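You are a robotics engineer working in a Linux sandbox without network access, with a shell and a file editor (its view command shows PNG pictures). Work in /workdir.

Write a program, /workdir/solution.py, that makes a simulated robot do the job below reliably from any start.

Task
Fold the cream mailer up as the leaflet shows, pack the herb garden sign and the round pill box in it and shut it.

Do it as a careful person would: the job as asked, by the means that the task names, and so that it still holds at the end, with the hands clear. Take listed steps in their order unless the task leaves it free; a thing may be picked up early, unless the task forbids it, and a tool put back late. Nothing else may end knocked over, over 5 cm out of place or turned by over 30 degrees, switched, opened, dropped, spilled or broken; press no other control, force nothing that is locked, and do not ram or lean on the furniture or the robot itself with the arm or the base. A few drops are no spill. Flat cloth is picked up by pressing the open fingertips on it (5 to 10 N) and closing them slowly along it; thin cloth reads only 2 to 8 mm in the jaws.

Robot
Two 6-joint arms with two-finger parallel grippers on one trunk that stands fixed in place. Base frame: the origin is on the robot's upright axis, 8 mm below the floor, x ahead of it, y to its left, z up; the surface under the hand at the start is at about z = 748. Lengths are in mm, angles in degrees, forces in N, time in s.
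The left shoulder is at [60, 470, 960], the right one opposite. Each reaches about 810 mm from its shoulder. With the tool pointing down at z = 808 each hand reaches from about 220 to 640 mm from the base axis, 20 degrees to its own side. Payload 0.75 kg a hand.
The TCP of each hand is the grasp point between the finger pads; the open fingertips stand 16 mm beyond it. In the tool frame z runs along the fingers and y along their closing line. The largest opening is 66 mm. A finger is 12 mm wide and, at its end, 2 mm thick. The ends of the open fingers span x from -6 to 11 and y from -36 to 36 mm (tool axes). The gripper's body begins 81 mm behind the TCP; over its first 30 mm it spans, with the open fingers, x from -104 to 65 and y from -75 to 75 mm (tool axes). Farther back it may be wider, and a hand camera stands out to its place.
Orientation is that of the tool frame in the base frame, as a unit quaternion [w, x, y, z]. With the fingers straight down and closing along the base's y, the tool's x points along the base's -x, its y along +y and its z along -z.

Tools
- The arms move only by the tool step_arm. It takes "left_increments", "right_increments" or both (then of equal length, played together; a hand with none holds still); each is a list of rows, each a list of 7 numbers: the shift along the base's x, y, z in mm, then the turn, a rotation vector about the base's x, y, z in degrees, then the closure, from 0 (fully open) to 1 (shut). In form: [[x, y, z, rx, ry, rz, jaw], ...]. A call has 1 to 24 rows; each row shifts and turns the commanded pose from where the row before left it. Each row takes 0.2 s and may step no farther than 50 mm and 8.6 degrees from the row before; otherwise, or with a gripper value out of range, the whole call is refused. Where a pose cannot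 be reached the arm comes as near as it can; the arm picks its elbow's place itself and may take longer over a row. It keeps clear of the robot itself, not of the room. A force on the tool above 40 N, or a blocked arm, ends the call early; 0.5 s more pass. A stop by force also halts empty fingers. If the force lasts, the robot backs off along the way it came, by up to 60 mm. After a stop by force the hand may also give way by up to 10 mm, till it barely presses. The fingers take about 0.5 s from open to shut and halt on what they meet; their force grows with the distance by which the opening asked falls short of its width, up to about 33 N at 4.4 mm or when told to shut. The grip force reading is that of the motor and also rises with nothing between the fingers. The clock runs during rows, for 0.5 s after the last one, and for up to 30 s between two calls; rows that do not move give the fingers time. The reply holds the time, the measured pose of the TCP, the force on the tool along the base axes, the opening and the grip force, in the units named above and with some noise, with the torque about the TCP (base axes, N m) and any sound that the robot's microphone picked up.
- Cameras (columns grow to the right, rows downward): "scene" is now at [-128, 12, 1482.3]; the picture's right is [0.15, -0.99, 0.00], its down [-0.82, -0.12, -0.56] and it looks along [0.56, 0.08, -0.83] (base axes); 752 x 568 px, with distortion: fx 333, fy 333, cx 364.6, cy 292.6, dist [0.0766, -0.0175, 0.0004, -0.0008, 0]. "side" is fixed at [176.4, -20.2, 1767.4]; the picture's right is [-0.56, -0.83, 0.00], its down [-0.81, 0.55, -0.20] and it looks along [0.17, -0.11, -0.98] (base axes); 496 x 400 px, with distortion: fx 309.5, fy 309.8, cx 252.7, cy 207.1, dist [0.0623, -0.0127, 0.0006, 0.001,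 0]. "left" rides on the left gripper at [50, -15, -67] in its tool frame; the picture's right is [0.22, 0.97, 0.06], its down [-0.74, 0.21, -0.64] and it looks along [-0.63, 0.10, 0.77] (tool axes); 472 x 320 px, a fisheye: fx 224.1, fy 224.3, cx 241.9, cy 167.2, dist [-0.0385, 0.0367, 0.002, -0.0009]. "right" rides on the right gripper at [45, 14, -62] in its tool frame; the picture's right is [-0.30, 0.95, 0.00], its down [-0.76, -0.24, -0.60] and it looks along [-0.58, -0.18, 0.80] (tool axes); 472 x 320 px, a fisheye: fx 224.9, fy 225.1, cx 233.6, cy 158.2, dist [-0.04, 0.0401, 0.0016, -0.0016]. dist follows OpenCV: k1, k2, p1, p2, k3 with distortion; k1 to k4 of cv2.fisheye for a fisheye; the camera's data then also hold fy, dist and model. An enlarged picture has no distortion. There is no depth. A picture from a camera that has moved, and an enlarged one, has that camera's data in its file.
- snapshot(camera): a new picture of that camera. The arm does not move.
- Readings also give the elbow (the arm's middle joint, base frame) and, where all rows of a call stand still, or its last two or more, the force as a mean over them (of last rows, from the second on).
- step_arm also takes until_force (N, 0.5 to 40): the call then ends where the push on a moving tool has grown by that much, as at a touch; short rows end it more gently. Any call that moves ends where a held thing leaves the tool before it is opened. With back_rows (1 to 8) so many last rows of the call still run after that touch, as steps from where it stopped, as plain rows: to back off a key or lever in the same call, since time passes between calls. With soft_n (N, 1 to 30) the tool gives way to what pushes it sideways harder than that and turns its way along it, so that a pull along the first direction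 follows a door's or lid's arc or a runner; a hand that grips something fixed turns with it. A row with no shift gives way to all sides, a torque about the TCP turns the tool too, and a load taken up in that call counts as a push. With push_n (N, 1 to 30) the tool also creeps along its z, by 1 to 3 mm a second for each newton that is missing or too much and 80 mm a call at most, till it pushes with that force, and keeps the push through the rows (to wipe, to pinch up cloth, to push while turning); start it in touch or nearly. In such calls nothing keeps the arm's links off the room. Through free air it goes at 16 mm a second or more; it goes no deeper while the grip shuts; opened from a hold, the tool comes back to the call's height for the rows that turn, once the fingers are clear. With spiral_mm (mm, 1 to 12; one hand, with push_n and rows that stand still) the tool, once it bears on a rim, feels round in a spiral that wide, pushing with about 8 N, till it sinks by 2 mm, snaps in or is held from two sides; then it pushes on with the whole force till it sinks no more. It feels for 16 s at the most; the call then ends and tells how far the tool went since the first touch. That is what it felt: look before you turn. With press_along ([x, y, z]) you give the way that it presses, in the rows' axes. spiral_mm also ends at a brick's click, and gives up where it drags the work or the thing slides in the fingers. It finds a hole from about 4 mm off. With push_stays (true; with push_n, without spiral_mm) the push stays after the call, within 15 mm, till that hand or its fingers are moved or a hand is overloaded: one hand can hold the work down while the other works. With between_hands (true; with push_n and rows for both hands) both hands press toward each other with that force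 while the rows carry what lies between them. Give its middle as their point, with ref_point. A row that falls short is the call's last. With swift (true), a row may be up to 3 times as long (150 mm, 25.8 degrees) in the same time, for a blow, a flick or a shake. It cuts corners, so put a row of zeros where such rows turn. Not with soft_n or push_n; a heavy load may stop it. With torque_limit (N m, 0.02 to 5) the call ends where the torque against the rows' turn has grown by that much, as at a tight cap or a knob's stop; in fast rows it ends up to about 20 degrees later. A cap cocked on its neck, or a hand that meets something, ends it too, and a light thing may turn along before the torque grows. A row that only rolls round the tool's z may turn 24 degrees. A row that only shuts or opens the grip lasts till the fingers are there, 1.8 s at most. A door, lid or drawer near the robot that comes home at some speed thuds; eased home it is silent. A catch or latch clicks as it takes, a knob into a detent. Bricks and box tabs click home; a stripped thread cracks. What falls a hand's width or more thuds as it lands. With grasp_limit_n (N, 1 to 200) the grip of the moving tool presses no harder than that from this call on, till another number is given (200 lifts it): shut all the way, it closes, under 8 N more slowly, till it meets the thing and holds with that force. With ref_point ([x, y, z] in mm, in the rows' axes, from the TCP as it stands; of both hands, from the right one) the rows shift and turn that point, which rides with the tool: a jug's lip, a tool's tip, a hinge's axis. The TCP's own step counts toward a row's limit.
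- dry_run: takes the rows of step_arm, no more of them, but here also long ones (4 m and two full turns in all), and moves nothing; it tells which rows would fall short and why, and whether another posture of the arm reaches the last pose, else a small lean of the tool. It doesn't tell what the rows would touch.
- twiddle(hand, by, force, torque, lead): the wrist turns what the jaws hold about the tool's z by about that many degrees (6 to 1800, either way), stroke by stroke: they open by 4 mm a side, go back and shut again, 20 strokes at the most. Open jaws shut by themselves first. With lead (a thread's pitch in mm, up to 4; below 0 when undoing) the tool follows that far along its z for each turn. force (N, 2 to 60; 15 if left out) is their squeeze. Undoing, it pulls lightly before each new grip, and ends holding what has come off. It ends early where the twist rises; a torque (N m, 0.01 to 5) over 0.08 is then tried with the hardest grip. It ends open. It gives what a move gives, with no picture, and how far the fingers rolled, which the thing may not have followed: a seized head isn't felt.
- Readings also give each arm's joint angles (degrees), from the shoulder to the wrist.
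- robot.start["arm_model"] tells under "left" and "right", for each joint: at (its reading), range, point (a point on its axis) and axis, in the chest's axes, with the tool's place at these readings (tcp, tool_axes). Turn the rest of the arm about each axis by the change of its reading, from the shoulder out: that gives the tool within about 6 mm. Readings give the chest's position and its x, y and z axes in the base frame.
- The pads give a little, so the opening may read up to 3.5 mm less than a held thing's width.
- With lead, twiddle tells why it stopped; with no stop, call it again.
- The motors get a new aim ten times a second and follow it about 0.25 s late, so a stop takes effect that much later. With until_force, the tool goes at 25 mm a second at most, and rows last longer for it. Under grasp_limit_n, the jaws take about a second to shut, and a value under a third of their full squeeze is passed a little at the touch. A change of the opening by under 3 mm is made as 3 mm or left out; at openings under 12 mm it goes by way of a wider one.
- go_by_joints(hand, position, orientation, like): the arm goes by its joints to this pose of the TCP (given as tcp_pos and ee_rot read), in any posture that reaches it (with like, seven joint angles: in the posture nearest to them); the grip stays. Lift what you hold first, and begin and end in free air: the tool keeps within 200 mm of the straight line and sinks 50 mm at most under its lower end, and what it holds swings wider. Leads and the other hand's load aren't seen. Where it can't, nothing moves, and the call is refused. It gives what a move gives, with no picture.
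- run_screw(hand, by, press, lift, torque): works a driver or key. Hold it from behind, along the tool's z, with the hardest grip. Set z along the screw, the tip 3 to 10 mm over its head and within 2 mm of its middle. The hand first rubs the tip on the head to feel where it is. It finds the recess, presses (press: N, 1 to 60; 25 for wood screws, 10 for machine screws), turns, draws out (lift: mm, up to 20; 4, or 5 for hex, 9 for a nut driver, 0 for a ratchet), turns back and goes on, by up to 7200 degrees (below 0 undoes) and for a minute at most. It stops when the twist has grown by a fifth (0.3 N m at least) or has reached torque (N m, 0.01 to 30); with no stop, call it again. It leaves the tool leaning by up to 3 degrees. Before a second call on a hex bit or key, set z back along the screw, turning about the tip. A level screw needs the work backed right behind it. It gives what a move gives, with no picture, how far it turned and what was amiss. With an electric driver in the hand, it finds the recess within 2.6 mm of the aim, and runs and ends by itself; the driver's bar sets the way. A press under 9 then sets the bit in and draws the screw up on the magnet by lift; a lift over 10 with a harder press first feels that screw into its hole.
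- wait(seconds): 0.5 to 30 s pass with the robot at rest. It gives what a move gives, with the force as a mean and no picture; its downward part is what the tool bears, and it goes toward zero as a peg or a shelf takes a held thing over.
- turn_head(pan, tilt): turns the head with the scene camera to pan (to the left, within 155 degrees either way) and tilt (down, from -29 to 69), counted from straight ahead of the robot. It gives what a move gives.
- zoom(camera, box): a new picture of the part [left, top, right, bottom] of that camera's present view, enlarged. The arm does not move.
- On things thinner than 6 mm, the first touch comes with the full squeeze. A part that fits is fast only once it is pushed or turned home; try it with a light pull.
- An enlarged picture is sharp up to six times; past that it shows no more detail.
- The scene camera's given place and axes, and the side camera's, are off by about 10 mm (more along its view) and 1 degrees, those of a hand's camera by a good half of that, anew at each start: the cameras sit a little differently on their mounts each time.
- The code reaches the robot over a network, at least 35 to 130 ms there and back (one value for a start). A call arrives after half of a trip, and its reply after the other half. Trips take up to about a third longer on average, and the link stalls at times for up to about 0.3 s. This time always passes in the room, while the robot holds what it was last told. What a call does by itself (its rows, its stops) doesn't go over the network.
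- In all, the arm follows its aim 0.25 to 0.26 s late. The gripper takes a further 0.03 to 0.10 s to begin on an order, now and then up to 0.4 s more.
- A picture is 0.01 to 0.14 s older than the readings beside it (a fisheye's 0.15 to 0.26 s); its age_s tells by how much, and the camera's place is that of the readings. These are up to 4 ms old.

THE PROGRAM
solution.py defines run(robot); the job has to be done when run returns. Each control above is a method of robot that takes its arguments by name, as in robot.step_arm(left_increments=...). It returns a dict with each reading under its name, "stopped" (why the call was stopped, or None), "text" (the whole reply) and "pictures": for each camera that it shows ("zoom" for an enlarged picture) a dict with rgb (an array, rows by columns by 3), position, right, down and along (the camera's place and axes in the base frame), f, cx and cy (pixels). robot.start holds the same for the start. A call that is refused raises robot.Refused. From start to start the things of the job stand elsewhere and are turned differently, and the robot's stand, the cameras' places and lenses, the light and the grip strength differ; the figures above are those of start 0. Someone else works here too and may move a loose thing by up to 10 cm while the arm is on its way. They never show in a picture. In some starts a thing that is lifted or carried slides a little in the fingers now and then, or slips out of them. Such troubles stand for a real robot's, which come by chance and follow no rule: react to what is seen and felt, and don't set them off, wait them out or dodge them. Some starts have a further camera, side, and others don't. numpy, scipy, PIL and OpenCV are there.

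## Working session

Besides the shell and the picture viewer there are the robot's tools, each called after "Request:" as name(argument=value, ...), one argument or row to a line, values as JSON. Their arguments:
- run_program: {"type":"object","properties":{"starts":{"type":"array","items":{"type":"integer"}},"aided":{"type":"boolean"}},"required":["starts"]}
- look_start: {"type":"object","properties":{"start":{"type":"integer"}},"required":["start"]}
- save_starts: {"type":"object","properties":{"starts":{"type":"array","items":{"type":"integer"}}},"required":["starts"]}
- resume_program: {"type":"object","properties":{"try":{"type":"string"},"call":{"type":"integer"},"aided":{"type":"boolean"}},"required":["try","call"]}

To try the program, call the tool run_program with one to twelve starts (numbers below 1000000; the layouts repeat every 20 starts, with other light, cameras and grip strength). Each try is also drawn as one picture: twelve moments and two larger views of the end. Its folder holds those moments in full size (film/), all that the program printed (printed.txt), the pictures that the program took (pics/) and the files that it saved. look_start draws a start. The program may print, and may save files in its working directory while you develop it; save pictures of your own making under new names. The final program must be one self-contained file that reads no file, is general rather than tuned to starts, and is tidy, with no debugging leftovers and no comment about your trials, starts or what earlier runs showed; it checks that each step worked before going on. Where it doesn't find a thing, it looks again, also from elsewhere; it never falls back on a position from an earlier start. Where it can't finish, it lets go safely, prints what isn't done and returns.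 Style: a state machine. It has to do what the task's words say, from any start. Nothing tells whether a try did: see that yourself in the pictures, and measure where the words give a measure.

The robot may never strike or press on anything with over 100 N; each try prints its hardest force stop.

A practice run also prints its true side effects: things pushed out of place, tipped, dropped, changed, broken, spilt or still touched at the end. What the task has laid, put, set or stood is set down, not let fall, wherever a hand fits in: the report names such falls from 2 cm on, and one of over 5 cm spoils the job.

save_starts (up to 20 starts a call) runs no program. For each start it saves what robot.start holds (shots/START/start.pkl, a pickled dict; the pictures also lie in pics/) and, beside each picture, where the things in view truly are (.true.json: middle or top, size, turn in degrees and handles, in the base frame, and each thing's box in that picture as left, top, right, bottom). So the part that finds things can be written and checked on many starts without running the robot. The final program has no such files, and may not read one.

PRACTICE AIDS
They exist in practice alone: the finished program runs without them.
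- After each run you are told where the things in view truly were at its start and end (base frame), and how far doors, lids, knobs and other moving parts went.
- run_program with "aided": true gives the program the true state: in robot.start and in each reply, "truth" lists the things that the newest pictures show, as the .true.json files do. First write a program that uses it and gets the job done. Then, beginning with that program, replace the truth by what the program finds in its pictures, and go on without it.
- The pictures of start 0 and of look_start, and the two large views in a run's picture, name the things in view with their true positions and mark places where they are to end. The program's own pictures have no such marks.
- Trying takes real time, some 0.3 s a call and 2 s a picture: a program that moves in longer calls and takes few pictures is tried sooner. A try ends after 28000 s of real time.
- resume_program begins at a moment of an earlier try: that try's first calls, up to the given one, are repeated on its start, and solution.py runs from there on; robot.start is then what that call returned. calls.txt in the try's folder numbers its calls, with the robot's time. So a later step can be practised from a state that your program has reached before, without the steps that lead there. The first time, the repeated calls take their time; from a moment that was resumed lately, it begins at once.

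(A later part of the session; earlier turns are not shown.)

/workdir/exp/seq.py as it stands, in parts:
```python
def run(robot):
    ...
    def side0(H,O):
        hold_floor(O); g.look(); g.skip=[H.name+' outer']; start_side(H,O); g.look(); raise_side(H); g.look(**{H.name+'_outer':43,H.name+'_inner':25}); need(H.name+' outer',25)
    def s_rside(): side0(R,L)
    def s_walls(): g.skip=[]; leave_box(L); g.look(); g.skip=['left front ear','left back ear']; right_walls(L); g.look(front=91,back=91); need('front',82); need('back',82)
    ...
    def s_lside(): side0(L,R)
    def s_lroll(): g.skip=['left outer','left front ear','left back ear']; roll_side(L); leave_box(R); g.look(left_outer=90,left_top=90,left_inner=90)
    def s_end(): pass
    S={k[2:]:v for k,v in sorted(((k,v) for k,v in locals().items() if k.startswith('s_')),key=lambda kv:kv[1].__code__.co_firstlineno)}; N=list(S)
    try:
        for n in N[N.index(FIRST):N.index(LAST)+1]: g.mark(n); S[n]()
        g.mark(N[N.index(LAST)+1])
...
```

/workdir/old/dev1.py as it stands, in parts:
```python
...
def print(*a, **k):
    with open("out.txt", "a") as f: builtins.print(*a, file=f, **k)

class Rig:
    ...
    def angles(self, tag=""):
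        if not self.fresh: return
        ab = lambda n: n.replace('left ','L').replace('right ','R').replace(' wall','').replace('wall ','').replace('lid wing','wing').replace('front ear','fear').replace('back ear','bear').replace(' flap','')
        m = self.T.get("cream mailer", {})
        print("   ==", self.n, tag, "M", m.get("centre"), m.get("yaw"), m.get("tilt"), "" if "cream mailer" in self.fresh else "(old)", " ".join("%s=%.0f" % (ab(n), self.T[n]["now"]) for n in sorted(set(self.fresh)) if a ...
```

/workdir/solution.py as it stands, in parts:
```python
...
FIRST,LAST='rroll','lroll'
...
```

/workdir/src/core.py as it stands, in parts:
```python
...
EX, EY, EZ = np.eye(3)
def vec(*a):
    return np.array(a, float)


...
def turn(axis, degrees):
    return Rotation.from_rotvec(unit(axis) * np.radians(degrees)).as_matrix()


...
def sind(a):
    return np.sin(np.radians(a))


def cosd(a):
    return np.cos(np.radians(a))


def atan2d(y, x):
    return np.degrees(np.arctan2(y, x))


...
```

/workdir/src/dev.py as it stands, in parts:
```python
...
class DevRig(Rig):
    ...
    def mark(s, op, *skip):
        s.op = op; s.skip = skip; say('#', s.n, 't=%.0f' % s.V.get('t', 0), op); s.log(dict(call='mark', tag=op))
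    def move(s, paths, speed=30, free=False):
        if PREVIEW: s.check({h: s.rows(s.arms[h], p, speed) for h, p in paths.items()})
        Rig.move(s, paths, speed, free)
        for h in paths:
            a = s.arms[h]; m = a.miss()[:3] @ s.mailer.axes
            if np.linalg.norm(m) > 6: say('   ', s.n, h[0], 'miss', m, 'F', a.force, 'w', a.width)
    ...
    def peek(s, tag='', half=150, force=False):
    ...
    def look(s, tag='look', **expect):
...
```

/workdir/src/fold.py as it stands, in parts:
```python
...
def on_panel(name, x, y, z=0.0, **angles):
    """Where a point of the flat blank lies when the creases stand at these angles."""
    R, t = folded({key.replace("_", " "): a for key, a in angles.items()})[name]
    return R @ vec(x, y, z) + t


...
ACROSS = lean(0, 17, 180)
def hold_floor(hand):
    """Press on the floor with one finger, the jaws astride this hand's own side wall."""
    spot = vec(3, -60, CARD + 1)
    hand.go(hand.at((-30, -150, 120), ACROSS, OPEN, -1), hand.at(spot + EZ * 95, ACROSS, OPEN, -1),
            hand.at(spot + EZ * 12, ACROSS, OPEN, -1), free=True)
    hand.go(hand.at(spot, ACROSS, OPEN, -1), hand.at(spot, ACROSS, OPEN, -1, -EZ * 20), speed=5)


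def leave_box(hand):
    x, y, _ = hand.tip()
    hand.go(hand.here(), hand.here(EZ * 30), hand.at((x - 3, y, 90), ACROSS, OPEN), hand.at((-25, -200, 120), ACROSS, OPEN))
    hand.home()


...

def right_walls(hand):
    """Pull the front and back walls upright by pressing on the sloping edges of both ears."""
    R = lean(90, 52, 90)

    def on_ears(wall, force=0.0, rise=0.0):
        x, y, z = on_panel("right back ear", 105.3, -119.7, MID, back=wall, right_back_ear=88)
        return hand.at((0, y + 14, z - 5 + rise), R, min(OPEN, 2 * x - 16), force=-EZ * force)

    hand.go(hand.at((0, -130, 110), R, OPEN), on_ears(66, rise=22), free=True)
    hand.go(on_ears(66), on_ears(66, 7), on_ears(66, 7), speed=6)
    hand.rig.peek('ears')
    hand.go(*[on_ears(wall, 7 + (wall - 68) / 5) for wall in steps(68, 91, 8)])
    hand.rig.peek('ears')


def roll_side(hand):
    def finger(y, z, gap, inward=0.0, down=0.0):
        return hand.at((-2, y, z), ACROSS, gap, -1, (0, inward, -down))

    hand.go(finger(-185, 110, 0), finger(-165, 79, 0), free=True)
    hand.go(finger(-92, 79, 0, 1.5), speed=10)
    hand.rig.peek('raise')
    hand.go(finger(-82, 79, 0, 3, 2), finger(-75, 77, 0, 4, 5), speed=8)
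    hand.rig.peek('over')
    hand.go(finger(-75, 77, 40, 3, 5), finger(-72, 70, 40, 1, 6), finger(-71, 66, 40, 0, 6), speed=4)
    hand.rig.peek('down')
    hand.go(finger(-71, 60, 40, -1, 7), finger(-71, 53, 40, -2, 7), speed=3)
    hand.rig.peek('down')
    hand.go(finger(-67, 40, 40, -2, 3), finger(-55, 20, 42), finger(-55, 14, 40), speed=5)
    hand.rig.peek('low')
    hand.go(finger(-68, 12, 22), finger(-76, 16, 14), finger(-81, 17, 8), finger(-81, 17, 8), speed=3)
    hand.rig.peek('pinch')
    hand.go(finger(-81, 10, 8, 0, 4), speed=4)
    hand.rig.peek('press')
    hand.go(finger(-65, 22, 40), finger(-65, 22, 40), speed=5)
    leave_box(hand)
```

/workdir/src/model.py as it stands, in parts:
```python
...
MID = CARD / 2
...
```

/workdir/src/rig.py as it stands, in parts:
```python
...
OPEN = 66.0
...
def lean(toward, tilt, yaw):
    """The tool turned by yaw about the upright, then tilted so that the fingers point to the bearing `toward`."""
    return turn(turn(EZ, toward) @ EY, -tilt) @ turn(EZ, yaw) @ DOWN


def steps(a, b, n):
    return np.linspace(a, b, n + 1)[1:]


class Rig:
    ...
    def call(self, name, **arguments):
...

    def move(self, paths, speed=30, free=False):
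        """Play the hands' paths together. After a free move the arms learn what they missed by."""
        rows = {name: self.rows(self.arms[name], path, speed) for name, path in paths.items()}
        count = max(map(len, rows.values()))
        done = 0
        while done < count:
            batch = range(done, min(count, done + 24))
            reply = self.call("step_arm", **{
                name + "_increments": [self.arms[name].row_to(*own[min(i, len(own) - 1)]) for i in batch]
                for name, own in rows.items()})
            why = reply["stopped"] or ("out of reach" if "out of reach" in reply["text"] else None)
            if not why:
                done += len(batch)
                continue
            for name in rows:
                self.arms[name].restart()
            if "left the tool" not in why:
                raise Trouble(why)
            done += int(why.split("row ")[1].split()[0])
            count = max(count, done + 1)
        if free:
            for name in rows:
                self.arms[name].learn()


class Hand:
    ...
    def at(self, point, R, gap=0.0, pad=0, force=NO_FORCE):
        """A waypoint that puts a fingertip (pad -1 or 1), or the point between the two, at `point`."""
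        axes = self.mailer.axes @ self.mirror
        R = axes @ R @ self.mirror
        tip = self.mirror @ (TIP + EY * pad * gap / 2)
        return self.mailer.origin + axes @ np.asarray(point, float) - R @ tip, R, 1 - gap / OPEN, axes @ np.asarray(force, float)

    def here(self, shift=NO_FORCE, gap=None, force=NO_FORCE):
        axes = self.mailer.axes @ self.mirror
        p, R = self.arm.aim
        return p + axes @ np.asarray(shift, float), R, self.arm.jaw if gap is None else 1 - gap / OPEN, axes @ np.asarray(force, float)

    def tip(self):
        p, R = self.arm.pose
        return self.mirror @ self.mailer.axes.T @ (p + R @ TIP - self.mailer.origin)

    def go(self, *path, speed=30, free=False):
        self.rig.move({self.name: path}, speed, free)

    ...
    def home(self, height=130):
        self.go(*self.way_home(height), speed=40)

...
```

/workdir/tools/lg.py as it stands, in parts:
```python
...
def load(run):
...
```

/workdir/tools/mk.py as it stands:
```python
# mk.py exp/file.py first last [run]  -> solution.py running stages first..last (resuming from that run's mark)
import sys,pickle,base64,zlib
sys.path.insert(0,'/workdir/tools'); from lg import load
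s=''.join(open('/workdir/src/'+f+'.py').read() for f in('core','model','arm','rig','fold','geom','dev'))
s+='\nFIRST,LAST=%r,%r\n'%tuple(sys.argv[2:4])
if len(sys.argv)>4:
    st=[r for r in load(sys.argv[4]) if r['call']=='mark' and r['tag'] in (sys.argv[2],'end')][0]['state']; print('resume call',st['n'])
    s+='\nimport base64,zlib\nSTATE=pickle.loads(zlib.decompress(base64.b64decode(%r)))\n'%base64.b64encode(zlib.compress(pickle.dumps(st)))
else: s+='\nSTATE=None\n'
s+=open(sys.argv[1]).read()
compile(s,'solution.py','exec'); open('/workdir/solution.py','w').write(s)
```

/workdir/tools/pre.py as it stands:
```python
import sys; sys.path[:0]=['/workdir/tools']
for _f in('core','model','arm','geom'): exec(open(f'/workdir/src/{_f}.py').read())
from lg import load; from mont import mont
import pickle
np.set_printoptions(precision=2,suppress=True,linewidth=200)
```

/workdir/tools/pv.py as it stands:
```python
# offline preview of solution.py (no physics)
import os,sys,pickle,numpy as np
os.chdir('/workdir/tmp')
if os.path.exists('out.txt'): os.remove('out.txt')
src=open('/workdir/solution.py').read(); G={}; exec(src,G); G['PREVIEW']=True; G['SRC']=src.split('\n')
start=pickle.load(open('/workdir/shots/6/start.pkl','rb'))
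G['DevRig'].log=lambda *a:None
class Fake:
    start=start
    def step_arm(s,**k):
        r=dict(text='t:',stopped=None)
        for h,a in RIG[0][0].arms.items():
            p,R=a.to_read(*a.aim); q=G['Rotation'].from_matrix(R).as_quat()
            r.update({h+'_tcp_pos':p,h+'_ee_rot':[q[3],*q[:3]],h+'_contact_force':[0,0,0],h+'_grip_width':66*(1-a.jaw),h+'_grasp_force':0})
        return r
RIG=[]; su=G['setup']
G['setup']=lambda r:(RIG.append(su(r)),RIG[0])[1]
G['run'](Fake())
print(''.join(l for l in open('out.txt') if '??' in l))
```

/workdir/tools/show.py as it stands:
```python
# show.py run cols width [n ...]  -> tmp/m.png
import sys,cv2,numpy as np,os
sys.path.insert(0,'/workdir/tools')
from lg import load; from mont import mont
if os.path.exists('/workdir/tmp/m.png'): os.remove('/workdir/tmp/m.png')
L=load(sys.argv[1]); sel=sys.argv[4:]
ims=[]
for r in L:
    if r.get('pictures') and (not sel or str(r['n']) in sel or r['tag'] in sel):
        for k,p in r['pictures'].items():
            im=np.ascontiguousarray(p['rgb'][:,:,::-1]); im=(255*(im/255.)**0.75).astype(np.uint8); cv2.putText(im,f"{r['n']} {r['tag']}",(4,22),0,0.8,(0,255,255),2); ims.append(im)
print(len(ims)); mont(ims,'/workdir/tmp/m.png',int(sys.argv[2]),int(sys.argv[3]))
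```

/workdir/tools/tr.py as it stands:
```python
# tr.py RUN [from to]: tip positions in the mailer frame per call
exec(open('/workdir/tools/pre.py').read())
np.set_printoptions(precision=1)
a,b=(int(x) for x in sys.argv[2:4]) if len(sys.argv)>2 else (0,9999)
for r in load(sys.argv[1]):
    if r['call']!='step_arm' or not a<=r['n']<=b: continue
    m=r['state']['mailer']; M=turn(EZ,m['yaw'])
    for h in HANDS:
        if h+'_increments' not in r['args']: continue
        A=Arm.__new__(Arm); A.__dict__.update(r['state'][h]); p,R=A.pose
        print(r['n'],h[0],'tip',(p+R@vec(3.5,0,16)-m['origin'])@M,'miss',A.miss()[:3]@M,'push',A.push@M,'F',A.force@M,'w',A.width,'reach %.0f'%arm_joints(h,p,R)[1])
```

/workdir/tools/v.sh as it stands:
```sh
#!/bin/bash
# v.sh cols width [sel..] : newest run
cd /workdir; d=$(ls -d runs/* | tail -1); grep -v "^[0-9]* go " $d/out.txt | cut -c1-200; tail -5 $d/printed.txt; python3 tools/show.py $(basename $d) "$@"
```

```bash
cd /workdir && python3 - <<'E'
s=open('tools/mk.py').read()
s=s.replace("""    st=[r for r in load(sys.argv[4]) if r['call']=='mark' and r['tag'] in (sys.argv[2],'end')][0]['state']; print('resume call',st['n'])""",
"""    st=[r for r in load(sys.argv[4]) if (r['n']==int(sys.argv[5]) if len(sys.argv)>5 else r['call']=='mark' and r['tag'] in (sys.argv[2],'end'))][0]['state']; print('resume call',st['n'])""")
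open('tools/mk.py','w').write(s)
s=open('src/rig.py').read()
s=s.replace("def move(self, paths, speed=30, free=False):","def move(self, paths, speed=30, free=False, **options):")
s=s.replace('reply = self.call("step_arm", **{','reply = self.call("step_arm", **options, **{')
s=s.replace("""    def go(self, *path, speed=30, free=False):
        self.rig.move({self.name: path}, speed, free)""","""    def go(self, *path, speed=30, free=False, **options):
        self.rig.move({self.name: path}, speed, free, **options)""")
open('src/rig.py','w').write(s)
s=open('src/dev.py').read()
s=s.replace("def move(s, paths, speed=30, free=False):","def move(s, paths, speed=30, free=False, **o):").replace("Rig.move(s, paths, speed, free)","Rig.move(s, paths, speed, free, **o)")
open('src/dev.py','w').write(s)
s=open('src/fold.py').read()
a=s.index("    hand.go(finger(-67, 40, 40, -2, 3)")
s=s[:a]+'''    lock_side(hand)


def lock_side(hand):
    def finger(y, z, gap, inward=0.0, down=0.0):
        return hand.at((-2, y, z), ACROSS, gap, -1, (0, inward, -down))

    hand.go(finger(-67, 40, 40, -2, 3), finger(-62, 30, 42), speed=5)
    hand.rig.peek('low')
    hand.go(finger(-72, 28, 22), finger(-79, 28, 12), speed=3)
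    hand.go(finger(-85, 28, 0), finger(-85, 28, 0), grasp_limit_n=9)
    hand.rig.peek('pinch')
    hand.go(finger(-85, 22, 0, 0, 10), speed=4)
    hand.rig.peek('press')
    hand.go(finger(-85, 16, 0, 0, 16), speed=4)
    hand.rig.peek('press')
    hand.go(finger(-65, 22, 40), finger(-65, 22, 40), speed=5, grasp_limit_n=200)
    leave_box(hand)
'''
open('src/fold.py','w').write(s)
s=open('exp/seq.py').read()
s=s.replace("    def s_end(): pass\n","    def s_end(): pass\n    def s_x(): lock_side(R); g.look()\n    def s_xend(): pass\n")
open('exp/seq.py','w').write(s)
E
python3 tools/mk.py exp/seq.py x x 041_start6 142
```

```text
resume call 142
```

Request:
resume_program(
  try="runs/041_start6",
  call=142,
  aided=true,
)

```text
start 6: the program ran to its end; ended at 255 s after 13 calls; force stops 0; side effects: om left front ear is still touched; om left back ear is still touched; picture: runs/042_start6/film.png
truly, at the start (base frame, mm): cream mailer middle [364.0, 24.0, 747.0], turned -91.0 degrees; herb garden sign middle [541.0, -395.0, 753.0], turned -17.0 degrees; cream mailer inside top [368.0, 24.0, 748.0], turned -91.0 degrees; round pill box middle [308.0, 338.0, 753.0], turned 50.0 degrees; cream mailer left wall top middle [366.0, 177.0, 747.0], turned to 0.0 degrees (shut 90.0, open 0.0); cream mailer left outer wall middle [366.0, 143.0, 747.0], turned to -0.0 degrees (shut 90.0, open 0.0); cream mailer left inner wall middle [367.0, 210.0, 747.0], turned to 0.0 degrees (shut 90.0, open 0.0); cream mailer left back ear middle [449.0, 131.0, 747.0], turned to 0.0 degrees (shut 90.0, open 0.0); cream mailer left front ear middle [283.0, 134.0, 747.0], turned to -0.0 degrees (shut 90.0, open 0.0); cream mailer left lid wing middle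 [533.0, 121.0, 747.0], turned to 0.0 degrees (shut 90.0, open 0.0); cream mailer back wall middle [449.0, 23.0, 747.0], turned to -0.0 degrees (shut 90.0, open 0.0); cream mailer front wall middle [280.0, 25.0, 747.0], turned to 0.0 degrees (shut 90.0, open 0.0); cream mailer lid middle [532.0, 21.0, 747.0], turned to -0.0 degrees (shut 90.0, open 0.0); cream mailer right front ear middle [279.0, -84.0, 747.0], turned to -0.0 degrees (shut 90.0, open 0.0); cream mailer right outer wall middle [362.0, -95.0, 747.0], turned to -0.0 degrees (shut 90.0, open 0.0); cream mailer right wall top middle [362.0, -129.0, 747.0], turned to 0.0 degrees (shut 90.0, open 0.0)
truly, at the end (base frame, mm): cream mailer middle [392.0, -24.0, 747.0], turned -90.0 degrees; herb garden sign middle [541.0, -395.0, 753.0], turned -17.0 degrees; cream mailer inside top [396.0, -24.0, 748.0], turned -90.0 degrees; round pill box middle [308.0, 338.0, 753.0], turned 50.0 degrees; cream mailer left back ear middle [421.0, 62.0, 775.0], turned to 87.6 degrees (shut 90.0, open 0.0); cream mailer left front ear middle [359.0, 62.0, 777.0], turned to 87.2 degrees (shut 90.0, open 0.0); cream mailer left outer wall middle [392.0, 95.0, 747.0], turned to 0.1 degrees (shut 90.0, open 0.0); cream mailer left lid wing middle [441.0, 76.0, 860.0], turned to -0.1 degrees (shut 90.0, open 0.0); cream mailer left wall top middle [392.0, 129.0, 747.0], turned to 0.2 degrees (shut 90.0, open 0.0); cream mailer back wall middle [445.0, -24.0, 777.0], turned to 91.3 degrees (shut 90.0, open 0.0); cream mailer front wall middle [336.0, -24.0, 777.0], turned to 85.7 degrees (shut 90.0, open 0.0); cream mailer lid middle [442.0, -24.0, 860.0], turned to 2.2 degrees (shut 90.0, open 0.0); cream mailer left inner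 wall middle [392.0, 162.0, 747.0], turned to 1.1 degrees (shut 90.0, open 0.0); cream mailer tuck flap middle [436.0, -24.0, 939.0], turned to 1.2 degrees (shut 90.0, open 0.0); cream mailer right inner wall middle [392.0, -105.0, 780.0], turned to 106.8 degrees (shut 90.0, open 0.0); cream mailer right wall top middle [392.0, -109.0, 809.0], turned to 72.2 degrees (shut 90.0, open 0.0)
truly, parts that move: cream mailer left wall top turns from 90 (shut) to 0 (open) degrees: 0 at the start, 0 to 0.2 on the way, 0.2 at the end; cream mailer left outer wall turns from 90 (shut) to 0 (open) degrees: -0 at the start, -0 to 0.1 on the way, 0.1 at the end; cream mailer left inner wall turns from 90 (shut) to 0 (open) degrees: 0 at the start, 0 to 1.1 on the way, 1.1 at the end; cream mailer left back ear turns from 90 (shut) to 0 (open) degrees: 0 at the start, 0 to 88.2 on the way, 87.6 at the end; cream mailer left front ear turns from 90 (shut) to 0 (open) degrees: -0 at the start, -0 to 87.7 on the way, 87.2 at the end; cream mailer left lid wing turns from 90 (shut) to 0 (open) degrees: 0 at the start, -0.1 to 0 on the way, -0.1 at the end; cream mailer back wall turns from 90 (shut) to 0 (open) degrees: -0 at the start, -0 to 91.3 on the way, 91.3 at the end; cream mailer front wall turns from 90 (shut) to 0 (open) degrees: 0 at the start, 0 to 85.7 on the way, 85.7 at the end
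```

```bash
cd /workdir && tools/v.sh 3 520; python3 tools/tr.py 042_start6 133 160
```

```text
# 142 t=240 x
   == 144 low M [392.0, -24.0, 747.0] 0.0   Lbear=87 Lfear=87 back=91 front=86 lid=2 Rfear=89 Router=88 Rtop=72 Rinner=77 Rbear=89 w 19.1 40.4
   == 147 pinch M [392.0, -23.0, 747.0] 0.0   Router=90 Rinner=102 w 19.3 12.4
   == 149 press M [392.0, -23.0, 747.0] 0.0   Rinner=109 w 19.3 8.8
   == 151 press M [392.0, -23.0, 747.0] 0.0    w 19.3 9.3
   == 155 look M [392.0, -24.0, 747.0] 0.0   Rinner=107 w 19.5 65.7
# 155 t=255 xend
5
143 r tip [ -2.8 -79.3  31.4] miss [-0.8  3.7  1.4] push [0. 0. 0.] F [-2.1 -2.4  3.3] w 40.4 reach 451
145 r tip [ -1.8 -80.5  31. ] miss [0.2 4.4 3. ] push [0. 0. 0.] F [1.2 4.1 1.2] w 14.1 reach 449
146 r tip [ -1.7 -81.3  31.3] miss [0.2 3.5 3.2] push [0. 0. 0.] F [3.3 4.5 0.3] w 12.4 reach 447
148 r tip [ -3.  -82.9  21.5] miss [-1.   2.  -0.5] push [  0.   0. -10.] F [ 1.2  1.5 10.8] w 8.8 reach 447
150 r tip [ -2.3 -83.1  17.8] miss [-0.4  1.8  1.8] push [  0.   0. -16.] F [-0.2  1.4 19.9] w 9.3 reach 447
152 r tip [ -4.9 -86.   18.8] miss [-2.8 -0.9 -3.2] push [0. 0. 0.] F [ 0.3  0.8 -2.3] w 39.9 reach 447
153 r tip [ -26.3 -198.1  121. ] miss [-1.3  1.9  1. ] push [0. 0. 0.] F [ 3.2  3.1 -1.1] w 65.7 reach 362
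154 r tip [  -9.8 -248.6  149.4] miss [ 0.1  1.4 -0.6] push [0. 0. 0.] F [ 4.1  0.8 -0.4] w 65.7 reach 372
```

```bash
cd /workdir
python3 - <<'E'
s=open('src/fold.py').read()
s=s.replace('''    hand.go(finger(-65, 22, 40), finger(-65, 22, 40), speed=5, grasp_limit_n=200)
    leave_box(hand)
''','''    hand.go(finger(-72, 20, 26), finger(-72, 20, 26), finger(-72, 78, 26), speed=15, grasp_limit_n=200)
    press_ridge(hand)


def press_ridge(hand, force=20):
    def over(z, down=0.0):
        return hand.at((0, -84, z), ACROSS, 4, force=-EZ * down)

    hand.go(over(90), over(76), free=True)
    hand.go(over(65), over(63, force), speed=5)
    hand.rig.peek('ridge')
''')
open('src/fold.py','w').write(s)
s=open('exp/seq.py').read()
s=s.replace("def s_x(): lock_side(R); g.look()","def s_x(): press_ridge(R); L.go(L.here(),L.here((0,-20,40))); L.home(); g.look(); g.mark('lside'); s_lside(); g.mark('lroll'); s_lroll()")
s=s.replace("hold_floor(O); g.look(); g.skip","g.look(); g.skip").replace("def s_rside(): side0","def s_rside(): hold_floor(L); side0")
s=s.replace("roll_side(L); leave_box(R);","roll_side(L); leave_box(L); leave_box(R);")
open('exp/seq.py','w').write(s)
E
python3 tools/mk.py exp/seq.py x x 042_start6 155; python3 tools/pv.py
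```

```text
resume call 155
   ?? s_x def s_x(): press_ridge(R); L.go(L.here(),L.here((0 | 5 l:left front ear(0,tip-,2) l:left back ear(0,tip+,2) l:left wing(3,rail,2)
   ?? roll_side hand.go(finger(-82, 79, 0, 3, 2), finger(-75, 77,  | 3 hands(8,rail/rail,2)
   ?? roll_side hand.go(finger(-75, 77, 40, 3, 5), finger(-72, 70, | 9 hands(11,rail/rail,0)
   ?? press_ridge hand.go(over(65), over(63, force), speed=5) | 7 l:left wing(3,cube,6)
   ?? leave_box hand.go(hand.here(), hand.here(EZ * 30), hand.at(( | 11 l:left wing(3,cube,3)
   ?? leave_box hand.go(hand.here(), hand.here(EZ * 30), hand.at(( | 11 r:right inner(4,tip+,7)
```

```bash
cd /workdir && sed -i 's/return hand.at((0, -84, z), ACROSS, 4, force=-EZ \* down)/return hand.at((-4, -84, z), lean(25, 19, 180), 4, force=-EZ * down)/' src/fold.py && python3 tools/mk.py exp/seq.py x x 042_start6 155; python3 tools/pv.py
```

```text
resume call 155
   ?? press_ridge hand.go(over(90), over(76), free=True) | 15 r:right inner(4,tip+,8)
   ?? s_x def s_x(): press_ridge(R); L.go(L.here(),L.here((0 | 5 l:left front ear(0,tip-,2) l:left back ear(0,tip+,2) l:left wing(3,rail,2)
   ?? leave_box hand.go(hand.here(), hand.here(EZ * 30), hand.at(( | 12 r:right inner(4,tip+,8)
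```

Request:
resume_program(
  try="runs/042_start6",
  call=155,
  aided=true,
)

```text
start 6: the program ran to its end; ended at 328 s after 48 calls; force stops 0; side effects: none; picture: runs/043_start6/film.png
truly, at the start (base frame, mm): cream mailer middle [364.0, 24.0, 747.0], turned -91.0 degrees; herb garden sign middle [541.0, -395.0, 753.0], turned -17.0 degrees; cream mailer inside top [368.0, 24.0, 748.0], turned -91.0 degrees; round pill box middle [308.0, 338.0, 753.0], turned 50.0 degrees; cream mailer left wall top middle [366.0, 177.0, 747.0], turned to 0.0 degrees (shut 90.0, open 0.0); cream mailer left outer wall middle [366.0, 143.0, 747.0], turned to -0.0 degrees (shut 90.0, open 0.0); cream mailer left inner wall middle [367.0, 210.0, 747.0], turned to 0.0 degrees (shut 90.0, open 0.0); cream mailer left back ear middle [449.0, 131.0, 747.0], turned to 0.0 degrees (shut 90.0, open 0.0); cream mailer left front ear middle [283.0, 134.0, 747.0], turned to -0.0 degrees (shut 90.0, open 0.0); cream mailer left lid wing middle [533.0, 121.0, 747.0], turned to 0.0 degrees (shut 90.0, open 0.0); cream mailer back wall middle [449.0, 23.0, 747.0], turned to -0.0 degrees (shut 90.0, open 0.0); cream mailer front wall middle [280.0, 25.0, 747.0], turned to 0.0 degrees (shut 90.0, open 0.0); cream mailer lid middle [532.0, 21.0, 747.0], turned to -0.0 degrees (shut 90.0, open 0.0); cream mailer right front ear middle [279.0, -84.0, 747.0], turned to -0.0 degrees (shut 90.0, open 0.0); cream mailer right outer wall middle [362.0, -95.0, 747.0], turned to -0.0 degrees (shut 90.0, open 0.0); cream mailer right wall top middle [362.0, -129.0, 747.0], turned to 0.0 degrees (shut 90.0, open 0.0)
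truly, at the end (base frame, mm): cream mailer middle [393.0, -26.0, 747.0], turned -90.0 degrees; herb garden sign middle [541.0, -395.0, 753.0], turned -17.0 degrees; cream mailer inside top [397.0, -26.0, 748.0], turned -90.0 degrees; round pill box middle [308.0, 338.0, 753.0], turned 50.0 degrees; cream mailer left wall top middle [394.0, 104.0, 795.0], turned to 28.4 degrees (shut 90.0, open 0.0); cream mailer left lid wing middle [444.0, 73.0, 860.0], turned to -0.1 degrees (shut 90.0, open 0.0); cream mailer right lid wing middle [442.0, -126.0, 860.0], turned to -0.6 degrees (shut 90.0, open 0.0); cream mailer left inner wall middle [393.0, 78.0, 813.0], turned to 75.3 degrees (shut 90.0, open 0.0); cream mailer right wall top middle [392.0, -112.0, 808.0], turned to 86.1 degrees (shut 90.0, open 0.0); cream mailer left outer wall middle [394.0, 83.0, 769.0], turned to 47.8 degrees (shut 90.0, open 0.0); cream mailer left front ear middle [362.0, 61.0, 777.0], turned to 85.9 degrees (shut 90.0, open 0.0); cream mailer right outer wall middle [392.0, -115.0, 777.0], turned to 89.5 degrees (shut 90.0, open 0.0); cream mailer left back ear middle [423.0, 60.0, 775.0], turned to 86.8 degrees (shut 90.0, open 0.0); cream mailer right front ear middle [361.0, -111.0, 777.0], turned to 89.5 degrees (shut 90.0, open 0.0); cream mailer right inner wall middle [392.0, -108.0, 778.0], turned to 93.2 degrees (shut 90.0, open 0.0); cream mailer right back ear middle [422.0, -112.0, 775.0], turned to 89.5 degrees (shut 90.0, open 0.0)
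truly, parts that move: cream mailer left wall top turns from 90 (shut) to 0 (open) degrees: 0 at the start, 0 to 59.5 on the way, 28.4 at the end; cream mailer left outer wall turns from 90 (shut) to 0 (open) degrees: -0 at the start, -0 to 90.5 on the way, 47.8 at the end; cream mailer left inner wall turns from 90 (shut) to 0 (open) degrees: 0 at the start, 0 to 133 on the way, 75.3 at the end; cream mailer left back ear turns from 90 (shut) to 0 (open) degrees: 0 at the start, 0 to 90.3 on the way, 86.8 at the end; cream mailer left front ear turns from 90 (shut) to 0 (open) degrees: -0 at the start, -0 to 90.2 on the way, 85.9 at the end; cream mailer left lid wing turns from 90 (shut) to 0 (open) degrees: 0 at the start, -0.1 to 0 on the way, -0.1 at the end; cream mailer back wall turns from 90 (shut) to 0 (open) degrees: -0 at the start, -0 to 91.3 on the way, 90.7 at the end; cream mailer front wall turns from 90 (shut) to 0 (open) degrees: 0 at the start, 0 to 88 on the way, 88 at the end
```

```bash
cd /workdir && tools/v.sh 4 480
```

```text
# 155 t=255 x
   !! 157 ['heard: click, click']
   == 158 ridge M [392.0, -24.0, 747.0] 0.0   Lbear=87 Lfear=87 back=91 front=86 lid=2 Rfear=90 Router=90 Rtop=81 Rinner=99 Rbear=90 w 19.3 4.0
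   == 161 look M [392.0, -24.0, 747.0] 0.0   Lbear=85 Lfear=84 front=88 w 21.1 3.6
# 161 t=265 lside
   == 162 look M [392.0, -24.0, 747.0] 0.0    w 21.1 3.6
    164 l miss [ 1.9  7.7 -0.2] F [-4.5  6.6  7.1] w 66.0
   == 167 lift M [393.0, -25.0, 747.0] 0.0   Ltop=17 Louter=6 Linner=45 Rtop=84 Rinner=97 w 66.0 4.3
   == 169 look M [393.0, -25.0, 747.0] 0.0   Ltop=4 Linner=20 w 66.0 4.0
    171 l miss [9.2 5.3 4.2] F [-2.5  8.2  6.6] w 0.0
   == 172 under M [393.0, -25.0, 747.0] 0.0   Louter=52 Lbear=87 w 0.0 4.0
   == 174 raise M [393.0, -25.0, 747.0] 0.0   Louter=90 Lbear=90 Lfear=90 Rtop=86 Rinner=94 w 0.0 4.2
   == 176 look M [393.0, -25.0, 747.0] 0.0   Louter=43 Lfear=86 w 0.0 4.0
# 176 t=288 lroll
   == 179 raise M [393.0, -25.0, 747.0] 0.0   Ltop=8 Louter=84 Linner=38 Lfear=89 w 0.0 4.0
   == 181 over M [393.0, -25.0, 747.0] 0.0   Ltop=22 Louter=90 Linner=56 w 0.0 4.0
    182 l miss [-3.6 -4.6 -2.6] F [-1.7  1.1  4.2] w 40.0
   == 183 down M [393.0, -25.0, 747.0] 0.0   Louter=88 Linner=92 w 40.0 3.9
    184 l miss [-4.1 -0.3 -6.6] F [ 0.9 -2.9  3.2] w 40.4
   == 185 down M [393.0, -25.0, 747.0] 0.0   Louter=90 Linner=133 w 40.4 3.9
   == 187 low M [393.0, -25.0, 747.0] 0.0   Ltop=17 Linner=130 w 43.4 3.9
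    188 l miss [-0.6 -5.5  3.3] F [ 1.5 -5.   1.5] w 16.1
   == 190 pinch M [393.0, -25.0, 747.0] 0.0   Ltop=37 w 15.4 3.8
    191 l miss [-3.4 -2.5 -4.4] F [ 1.  -3.   7.6] w 9.9
   == 192 press M [393.0, -25.0, 747.0] 0.0   Ltop=55 Linner=123 w 9.9 3.8
    193 l miss [-3.8 -1.7 -6.2] F [ 2.3 -4.9 11.3] w 9.3
   == 194 press M [393.0, -25.0, 747.0] 0.0   Ltop=60 Linner=120 w 9.3 3.8
   == 198 ridge M [393.0, -25.0, 747.0] 0.0   Ltop=31 Louter=48 Linner=90 Lbear=87 w 3.6 3.8
   == 203 look M [393.0, -26.0, 747.0] 0.0   Ltop=28 Linner=75 Lfear=86 w 65.5 66.0
# 203 t=328 xend
18
```

```bash
cd /workdir && python3 - <<'E'
s=open('src/fold.py').read()
s=s.replace('''def right_walls(hand):''','''def crease_top(hand):
    """Bend the stiff crease on top of the outer wall, with the strip beyond it clamped in the jaws."""
    def at_crease(a, tilt, gap, back=0.0, out=0.0):
        R = turn(EX, tilt) @ lean(0, 6, 180)
        point = on_panel("right outer", -15, -149.2, MID, right_outer=a) - R[:, 2] * back
        return hand.at(point, R, gap, force=out * vec(0, -sind(a), -cosd(a)))

    rest = hand.mailer.angles[hand.name + " outer"]
    hand.go(hand.here(EZ * 30), at_crease(rest, 25, OPEN, 85), at_crease(rest, 25, OPEN, 15), free=True)
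    hand.go(at_crease(rest, 25, 40), at_crease(rest + 4, 27, 12), speed=8)
    hand.go(at_crease(rest + 6, 30, 0), at_crease(rest + 6, 30, 0))
    hand.rig.peek('clamp')
    hand.go(*[at_crease(a, tilt, 0, back, 2.5) for a, tilt, back in steps(vec(rest + 6, 30, 0), vec(5, -12, 1.5), 10)])
    hand.rig.peek('crease')
    hand.go(*[at_crease(a, tilt, 0, 1.5) for a, tilt in steps(vec(5, -12), vec(50, -5), 6)])
    hand.go(at_crease(50, -5, 40, 2), at_crease(50, -5, 40, 2), at_crease(50, -5, 40, 80))


def right_walls(hand):''')
open('src/fold.py','w').write(s)
s=open('exp/seq.py').read()
import re
s=re.sub(r"def s_x\(\):.*","def s_x(): g.skip=['left outer']; crease_top(L); g.look(); g.mark('lroll'); s_lroll()",s)
open('exp/seq.py','w').write(s)
E
python3 tools/mk.py exp/seq.py x x 043_start6 176; python3 tools/pv.py
```

```text
resume call 176
   ?? crease_top hand.go(hand.here(EZ * 30), at_crease(rest, 25, OP | 18 l:roll(roll 174,17)
   ?? crease_top hand.go(at_crease(rest, 25, 40), at_crease(rest +  | 3 l:roll(roll -177,2)
   ?? crease_top hand.go(*[at_crease(a, tilt, 0, back, 2.5) for a,  | 10 l:roll(roll 177,0)
   ?? crease_top hand.go(*[at_crease(a, tilt, 0, 1.5) for a, tilt i | 6 l:left wing(3,cube,5)
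   ?? crease_top hand.go(at_crease(50, -5, 40, 2), at_crease(50, -5 | 5 l:left wing(3,cube,1)
   ?? leave_box hand.go(hand.here(), hand.here(EZ * 30), hand.at(( | 12 r:right outer(0,tip+,3) r:right top(0,tip+,3) r:right inner(0,tip-,3)
```

```bash
cd /workdir && python3 - <<'E'
s=open('src/fold.py').read()
a=s.index("    hand.go(hand.here(EZ * 30), at_crease(rest, 25"); b=s.index("def right_walls")
s=s[:a]+'''    hand.go(hand.here((0, -20, 30)), at_crease(rest, 15, OPEN, 85), at_crease(rest, 15, OPEN, 10), free=True)
    hand.go(at_crease(rest + 5, 15, 45), at_crease(65, 15, 14), speed=8)
    hand.go(at_crease(72, 15, 0), at_crease(72, 15, 0))
    hand.rig.peek('clamp')
    hand.go(*[at_crease(a, tilt, 0, back, 2.5) for a, tilt, back in steps(vec(72, 15, 0), vec(5, -12, 1.5), 10)])
    hand.rig.peek('crease')
    hand.go(*[at_crease(a, tilt, 0, 1.5) for a, tilt in steps(vec(5, -12), vec(40, 0), 5)])
    hand.go(at_crease(40, 0, 40, 2), at_crease(40, 0, 40, 2), at_crease(40, 5, 40, 80))


'''+s[b:]
s=s.replace("turn(EX, tilt) @ lean(0, 6, 180)","turn(EX, tilt) @ lean(0, 8, 180)")
s=s.replace("""    x, y, _ = hand.tip()
    hand.go(hand.here(), hand.here(EZ * 30), hand.at((x - 3, y, 90), ACROSS, OPEN), hand.at((-25, -200, 120), ACROSS, OPEN))""","""    x, y, _ = hand.tip()
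    gap = hand.arm.width
    hand.go(hand.here(), hand.here(EZ * 20), hand.at((x - 3, y, 95), ACROSS, gap), hand.at((-25, -200, 130), ACROSS, gap))""")
open('src/fold.py','w').write(s)
E
sed -i 's/    gap = hand.arm.width/    gap = OPEN * (1 - hand.arm.jaw)/' src/fold.py
python3 tools/mk.py exp/seq.py x x 043_start6 176; python3 tools/pv.py
```

```text
resume call 176
   ?? leave_box hand.go(hand.here(), hand.here(EZ * 20), hand.at(( | 12 r:right outer(0,tip+,3) r:right top(0,tip+,3) r:right inner(0,tip-,3)
```

Request:
resume_program(
  try="runs/043_start6",
  call=176,
  aided=true,
)

```text
start 6: the program ran to its end; ended at 314 s after 20 calls; force stops 1, the hardest at 40 N; side effects: om right roll is still touched; om left inner is still touched; picture: runs/044_start6/film.png
truly, at the start (base frame, mm): cream mailer middle [364.0, 24.0, 747.0], turned -91.0 degrees; herb garden sign middle [541.0, -395.0, 753.0], turned -17.0 degrees; cream mailer inside top [368.0, 24.0, 748.0], turned -91.0 degrees; round pill box middle [308.0, 338.0, 753.0], turned 50.0 degrees; cream mailer left wall top middle [366.0, 177.0, 747.0], turned to 0.0 degrees (shut 90.0, open 0.0); cream mailer left outer wall middle [366.0, 143.0, 747.0], turned to -0.0 degrees (shut 90.0, open 0.0); cream mailer left inner wall middle [367.0, 210.0, 747.0], turned to 0.0 degrees (shut 90.0, open 0.0); cream mailer left back ear middle [449.0, 131.0, 747.0], turned to 0.0 degrees (shut 90.0, open 0.0); cream mailer left front ear middle [283.0, 134.0, 747.0], turned to -0.0 degrees (shut 90.0, open 0.0); cream mailer left lid wing middle [533.0, 121.0, 747.0], turned to 0.0 degrees (shut 90.0, open 0.0); cream mailer back wall middle [449.0, 23.0, 747.0], turned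 to -0.0 degrees (shut 90.0, open 0.0); cream mailer front wall middle [280.0, 25.0, 747.0], turned to 0.0 degrees (shut 90.0, open 0.0); cream mailer lid middle [532.0, 21.0, 747.0], turned to -0.0 degrees (shut 90.0, open 0.0); cream mailer right front ear middle [279.0, -84.0, 747.0], turned to -0.0 degrees (shut 90.0, open 0.0); cream mailer right outer wall middle [362.0, -95.0, 747.0], turned to -0.0 degrees (shut 90.0, open 0.0); cream mailer right wall top middle [362.0, -129.0, 747.0], turned to 0.0 degrees (shut 90.0, open 0.0)
truly, at the end (base frame, mm): cream mailer middle [395.0, -28.0, 747.0], turned -91.0 degrees; herb garden sign middle [541.0, -395.0, 753.0], turned -17.0 degrees; cream mailer inside top [399.0, -28.0, 748.0], turned -91.0 degrees; round pill box middle [308.0, 338.0, 753.0], turned 50.0 degrees; cream mailer right wall top middle [393.0, -112.0, 808.0], turned to 86.9 degrees (shut 90.0, open 0.0); cream mailer left inner wall middle [396.0, 52.0, 807.0], turned to 38.3 degrees (shut 90.0, open 0.0); cream mailer left wall top middle [396.0, 84.0, 804.0], turned to 75.4 degrees (shut 90.0, open 0.0); cream mailer right inner wall middle [393.0, -109.0, 778.0], turned to 93.5 degrees (shut 90.0, open 0.0); cream mailer right outer wall middle [393.0, -116.0, 777.0], turned to 90.4 degrees (shut 90.0, open 0.0); cream mailer left front ear middle [363.0, 48.0, 776.0], turned to 113.3 degrees (shut 90.0, open 0.0); cream mailer right front ear middle [362.0, -112.0, 776.0], turned to 90.0 degrees (shut 90.0, open 0.0); cream mailer left outer wall middle [396.0, 74.0, 774.0], turned to 64.6 degrees (shut 90.0, open 0.0); cream mailer left back ear middle [429.0, 45.0, 775.0], turned to 118.8 degrees (shut 90.0, open 0.0); cream mailer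 right lid wing middle [444.0, -128.0, 860.0], turned to -0.6 degrees (shut 90.0, open 0.0); cream mailer left lid wing middle [447.0, 71.0, 860.0], turned to -0.1 degrees (shut 90.0, open 0.0); cream mailer front wall middle [340.0, -27.0, 777.0], turned to 88.3 degrees (shut 90.0, open 0.0)
truly, parts that move: cream mailer left wall top turns from 90 (shut) to 0 (open) degrees: 0 at the start, 0 to 105.8 on the way, 75.4 at the end; cream mailer left outer wall turns from 90 (shut) to 0 (open) degrees: -0 at the start, -0 to 90.4 on the way, 64.6 at the end; cream mailer left inner wall turns from 90 (shut) to 0 (open) degrees: 0 at the start, 0 to 55.6 on the way, 38.3 at the end; cream mailer left back ear turns from 90 (shut) to 0 (open) degrees: 0 at the start, 0 to 119.7 on the way, 118.8 at the end; cream mailer left front ear turns from 90 (shut) to 0 (open) degrees: -0 at the start, -0 to 114 on the way, 113.3 at the end; cream mailer left lid wing turns from 90 (shut) to 0 (open) degrees: 0 at the start, -0.1 to 0 on the way, -0.1 at the end; cream mailer back wall turns from 90 (shut) to 0 (open) degrees: -0 at the start, -0 to 91.3 on the way, 90.7 at the end; cream mailer front wall turns from 90 (shut) to 0 (open) degrees: 0 at the start, 0 to 88.3 on the way, 88.3 at the end
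```

```bash
cd /workdir && tools/v.sh 4 480
```

```text
# 176 t=288 x
   == 180 clamp M [388.0, -24.0, 747.0] 3.0   Ltop=6 Louter=76 Linner=21 Lbear=89 Lfear=88 back=91 front=88 lid=2 Rfear=90 Router=90 Rtop=87 Rinner=94 Rbear=90 w 0.0 3.8
    181 l miss [ 1.1 12.7 -3.9] F [-6.  13.   6.4] w 0.0
   == 182 crease M [389.0, -25.0, 747.0] 2.0   Ltop=106 Louter=20 Lbear=87 Lfear=86 w 0.0 4.0
   == 185 look M [391.0, -26.0, 747.0] 1.0   Ltop=53 Louter=48 w 40.0 4.0
# 185 t=302 lroll
   == 188 raise M [391.0, -26.0, 747.0] 1.0   Ltop=66 Louter=61 Linner=22 w 0.0 4.0
    189 l miss [-6.4 -5.4 -4.5] F [-1.7  4.2  0.3] w 0.0
   == 190 over M [391.0, -26.0, 747.0] 1.0   Ltop=75 Louter=69 Linner=26 w 0.0 4.0
    191 l miss [-6.8 -5.1  0.5] F [-7.1  6.3 10.5] w 39.0
   == 192 down M [391.0, -26.0, 747.0] 1.0   Louter=60 Linner=39 Lbear=89 Lfear=92 w 39.0 3.9
    193 l miss [-6.8 -6.6 11.6] F [-9.6  5.4 23. ] w 38.9
   == 194 down M [391.0, -26.0, 747.0] 1.0   Ltop=61 Louter=62 Linner=55 Lbear=99 Lfear=101 w 38.9 3.9
   !! 195 ['stops so far: 1, the hardest at 40 N', 'stopped in row 6 (left hand): the force on the tool passed its limit at 40 N (the readings are from after the stop); the commanded']
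TROUBLE stopped in row 6 (left hand): the force on the tool passed its limit at 40 N (the readings are from after the stop); the commanded pose is now the measured one
   == 196 trouble M [395.0, -28.0, 747.0] -1.0   Ltop=75 Louter=65 Linner=38 Lbear=119 Lfear=113 w 43.0 4.6
8
```

```bash
cd /workdir
python3 - <<'E'
s=open('src/fold.py').read()
a=s.index("def roll_side"); b=s.index("def press_ridge")
s=s[:a]+'''def astride(hand, outer, inner, inward=0.0, down=0.0):
    """A waypoint with one fingertip outside the side wall and one inside, each given as (y, z)."""
    (y, z), (dy, dz) = np.add(outer, inner) / 2, np.subtract(inner, outer)
    R = turn(EX, atan2d(dz, dy)) @ lean(0, np.interp(y, (-130, -75), (6, 13)), 180)
    return hand.at((-8, y, z), R, min(OPEN, np.hypot(dy, dz)), force=(0, inward, -down))


def roll_side(hand):
    """The outer finger stands the outer wall up while the inner finger rolls the inner wall down."""
    hand.go(astride(hand, (-225, 110), (-161, 126)), astride(hand, (-223, 68), (-159, 85)), free=True)
    hand.go(astride(hand, (-163, 58), (-100, 76), 1), astride(hand, (-133, 46), (-70, 65), 1.5), speed=10)
    hand.rig.peek('raise')
    hand.go(astride(hand, (-116, 47), (-58, 65), 2), astride(hand, (-102, 50), (-52, 64), 2),
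            astride(hand, (-89, 52), (-48, 60), 2.5, 1), speed=7)
    hand.rig.peek('over')
    hand.go(astride(hand, (-89, 40), (-50, 40), 1, 2), astride(hand, (-90, 28), (-58, 28), 0, 1), speed=6)
    hand.rig.peek('low')
    hand.go(*[astride(hand, (-90, 28), (y, 28)) for y in steps(-58, -78, 5)])
    hand.go(*[astride(hand, (-85, 28), (-85, 28))] * 4, grasp_limit_n=10)
    hand.rig.peek('pinch')
    hand.go(astride(hand, (-85, 18), (-85, 18), 0, 10), speed=4)
    hand.rig.peek('press')
    hand.go(*[astride(hand, (-98, z), (-72, z)) for z in (20, 20, 80)], speed=15, grasp_limit_n=200)
    press_ridge(hand)


'''+s[b:]
open('src/fold.py','w').write(s)
E
python3 tools/mk.py exp/seq.py lroll lroll 044_start6 185; python3 tools/pv.py
```

```text
resume call 185
   ?? roll_side hand.go(astride(hand, (-163, 58), (-100, 76), 1),  | 10 l:left wing(1,cube,9)
   ?? roll_side hand.go(astride(hand, (-116, 47), (-58, 65), 2), a | 7 l:left wing(1,cube,0)
   ?? roll_side hand.go(*[astride(hand, (-98, z), (-72, z)) for z  | 7 l:left wing(3,cube,5)
   ?? leave_box hand.go(hand.here(), hand.here(EZ * 20), hand.at(( | 12 r:right outer(0,tip+,3) r:right top(0,tip+,3) r:right inner(0,tip-,3)
```

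```bash
cd /workdir && sed -i 's/np.interp(y, (-130, -75), (6, 13))/np.interp(y, (-140, -100), (8, 15))/' src/fold.py && python3 tools/mk.py exp/seq.py lroll lroll 044_start6 185; python3 tools/pv.py
```

```text
resume call 185
   ?? roll_side hand.go(astride(hand, (-85, 18), (-85, 18), 0, 10) | 3 l:front(4,root+,2)
   ?? roll_side hand.go(*[astride(hand, (-98, z), (-72, z)) for z  | 7 l:front(4,root+,0)
   ?? leave_box hand.go(hand.here(), hand.here(EZ * 20), hand.at(( | 12 r:right outer(0,tip+,3) r:right top(0,tip+,3) r:right inner(0,tip-,3)
```

Request:
resume_program(
  try="runs/044_start6",
  call=185,
  aided=true,
)

```text
start 6: the program ran to its end; ended at 334 s after 21 calls; force stops 0; side effects: none; picture: runs/045_start6/film.png
truly, at the start (base frame, mm): cream mailer middle [364.0, 24.0, 747.0], turned -91.0 degrees; herb garden sign middle [541.0, -395.0, 753.0], turned -17.0 degrees; cream mailer inside top [368.0, 24.0, 748.0], turned -91.0 degrees; round pill box middle [308.0, 338.0, 753.0], turned 50.0 degrees; cream mailer left wall top middle [366.0, 177.0, 747.0], turned to 0.0 degrees (shut 90.0, open 0.0); cream mailer left outer wall middle [366.0, 143.0, 747.0], turned to -0.0 degrees (shut 90.0, open 0.0); cream mailer left inner wall middle [367.0, 210.0, 747.0], turned to 0.0 degrees (shut 90.0, open 0.0); cream mailer left back ear middle [449.0, 131.0, 747.0], turned to 0.0 degrees (shut 90.0, open 0.0); cream mailer left front ear middle [283.0, 134.0, 747.0], turned to -0.0 degrees (shut 90.0, open 0.0); cream mailer left lid wing middle [533.0, 121.0, 747.0], turned to 0.0 degrees (shut 90.0, open 0.0); cream mailer back wall middle [449.0, 23.0, 747.0], turned to -0.0 degrees (shut 90.0, open 0.0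); cream mailer front wall middle [280.0, 25.0, 747.0], turned to 0.0 degrees (shut 90.0, open 0.0); cream mailer lid middle [532.0, 21.0, 747.0], turned to -0.0 degrees (shut 90.0, open 0.0); cream mailer right front ear middle [279.0, -84.0, 747.0], turned to -0.0 degrees (shut 90.0, open 0.0); cream mailer right outer wall middle [362.0, -95.0, 747.0], turned to -0.0 degrees (shut 90.0, open 0.0); cream mailer right wall top middle [362.0, -129.0, 747.0], turned to 0.0 degrees (shut 90.0, open 0.0)
truly, at the end (base frame, mm): cream mailer middle [390.0, -26.0, 747.0], turned -89.0 degrees; herb garden sign middle [541.0, -395.0, 753.0], turned -17.0 degrees; cream mailer inside top [394.0, -26.0, 748.0], turned -89.0 degrees; round pill box middle [308.0, 338.0, 753.0], turned 50.0 degrees; cream mailer left wall top middle [388.0, 103.0, 795.0], turned to 54.3 degrees (shut 90.0, open 0.0); cream mailer left lid wing middle [439.0, 74.0, 860.0], turned to -0.1 degrees (shut 90.0, open 0.0); cream mailer right lid wing middle [443.0, -125.0, 860.0], turned to -0.6 degrees (shut 90.0, open 0.0); cream mailer left inner wall middle [388.0, 78.0, 815.0], turned to 43.0 degrees (shut 90.0, open 0.0); cream mailer right wall top middle [392.0, -111.0, 808.0], turned to 86.6 degrees (shut 90.0, open 0.0); cream mailer left outer wall middle [388.0, 83.0, 769.0], turned to 46.7 degrees (shut 90.0, open 0.0); cream mailer left front ear middle [357.0, 60.0, 777.0], turned to 85.9 degrees (shut 90.0, open 0.0); cream mailer right outer wall middle [392.0, -115.0, 777.0], turned to 89.5 degrees (shut 90.0, open 0.0); cream mailer left back ear middle [418.0, 61.0, 775.0], turned to 86.8 degrees (shut 90.0, open 0.0); cream mailer right front ear middle [361.0, -112.0, 777.0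], turned to 89.5 degrees (shut 90.0, open 0.0); cream mailer right inner wall middle [392.0, -108.0, 778.0], turned to 92.7 degrees (shut 90.0, open 0.0); cream mailer tuck flap middle [436.0, -25.0, 939.0], turned to 1.1 degrees (shut 90.0, open 0.0)
truly, parts that move: cream mailer left wall top turns from 90 (shut) to 0 (open) degrees: 0 at the start, 0 to 105.8 on the way, 54.3 at the end; cream mailer left outer wall turns from 90 (shut) to 0 (open) degrees: -0 at the start, -0 to 90.4 on the way, 46.7 at the end; cream mailer left inner wall turns from 90 (shut) to 0 (open) degrees: 0 at the start, 0 to 79.5 on the way, 43 at the end; cream mailer left back ear turns from 90 (shut) to 0 (open) degrees: 0 at the start, 0 to 90 on the way, 86.8 at the end; cream mailer left front ear turns from 90 (shut) to 0 (open) degrees: -0 at the start, -0 to 90 on the way, 85.9 at the end; cream mailer left lid wing turns from 90 (shut) to 0 (open) degrees: 0 at the start, -0.1 to 0 on the way, -0.1 at the end; cream mailer back wall turns from 90 (shut) to 0 (open) degrees: -0 at the start, -0 to 90.7 on the way, 90.7 at the end; cream mailer front wall turns from 90 (shut) to 0 (open) degrees: 0 at the start, 0 to 87.9 on the way, 87.9 at the end
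```

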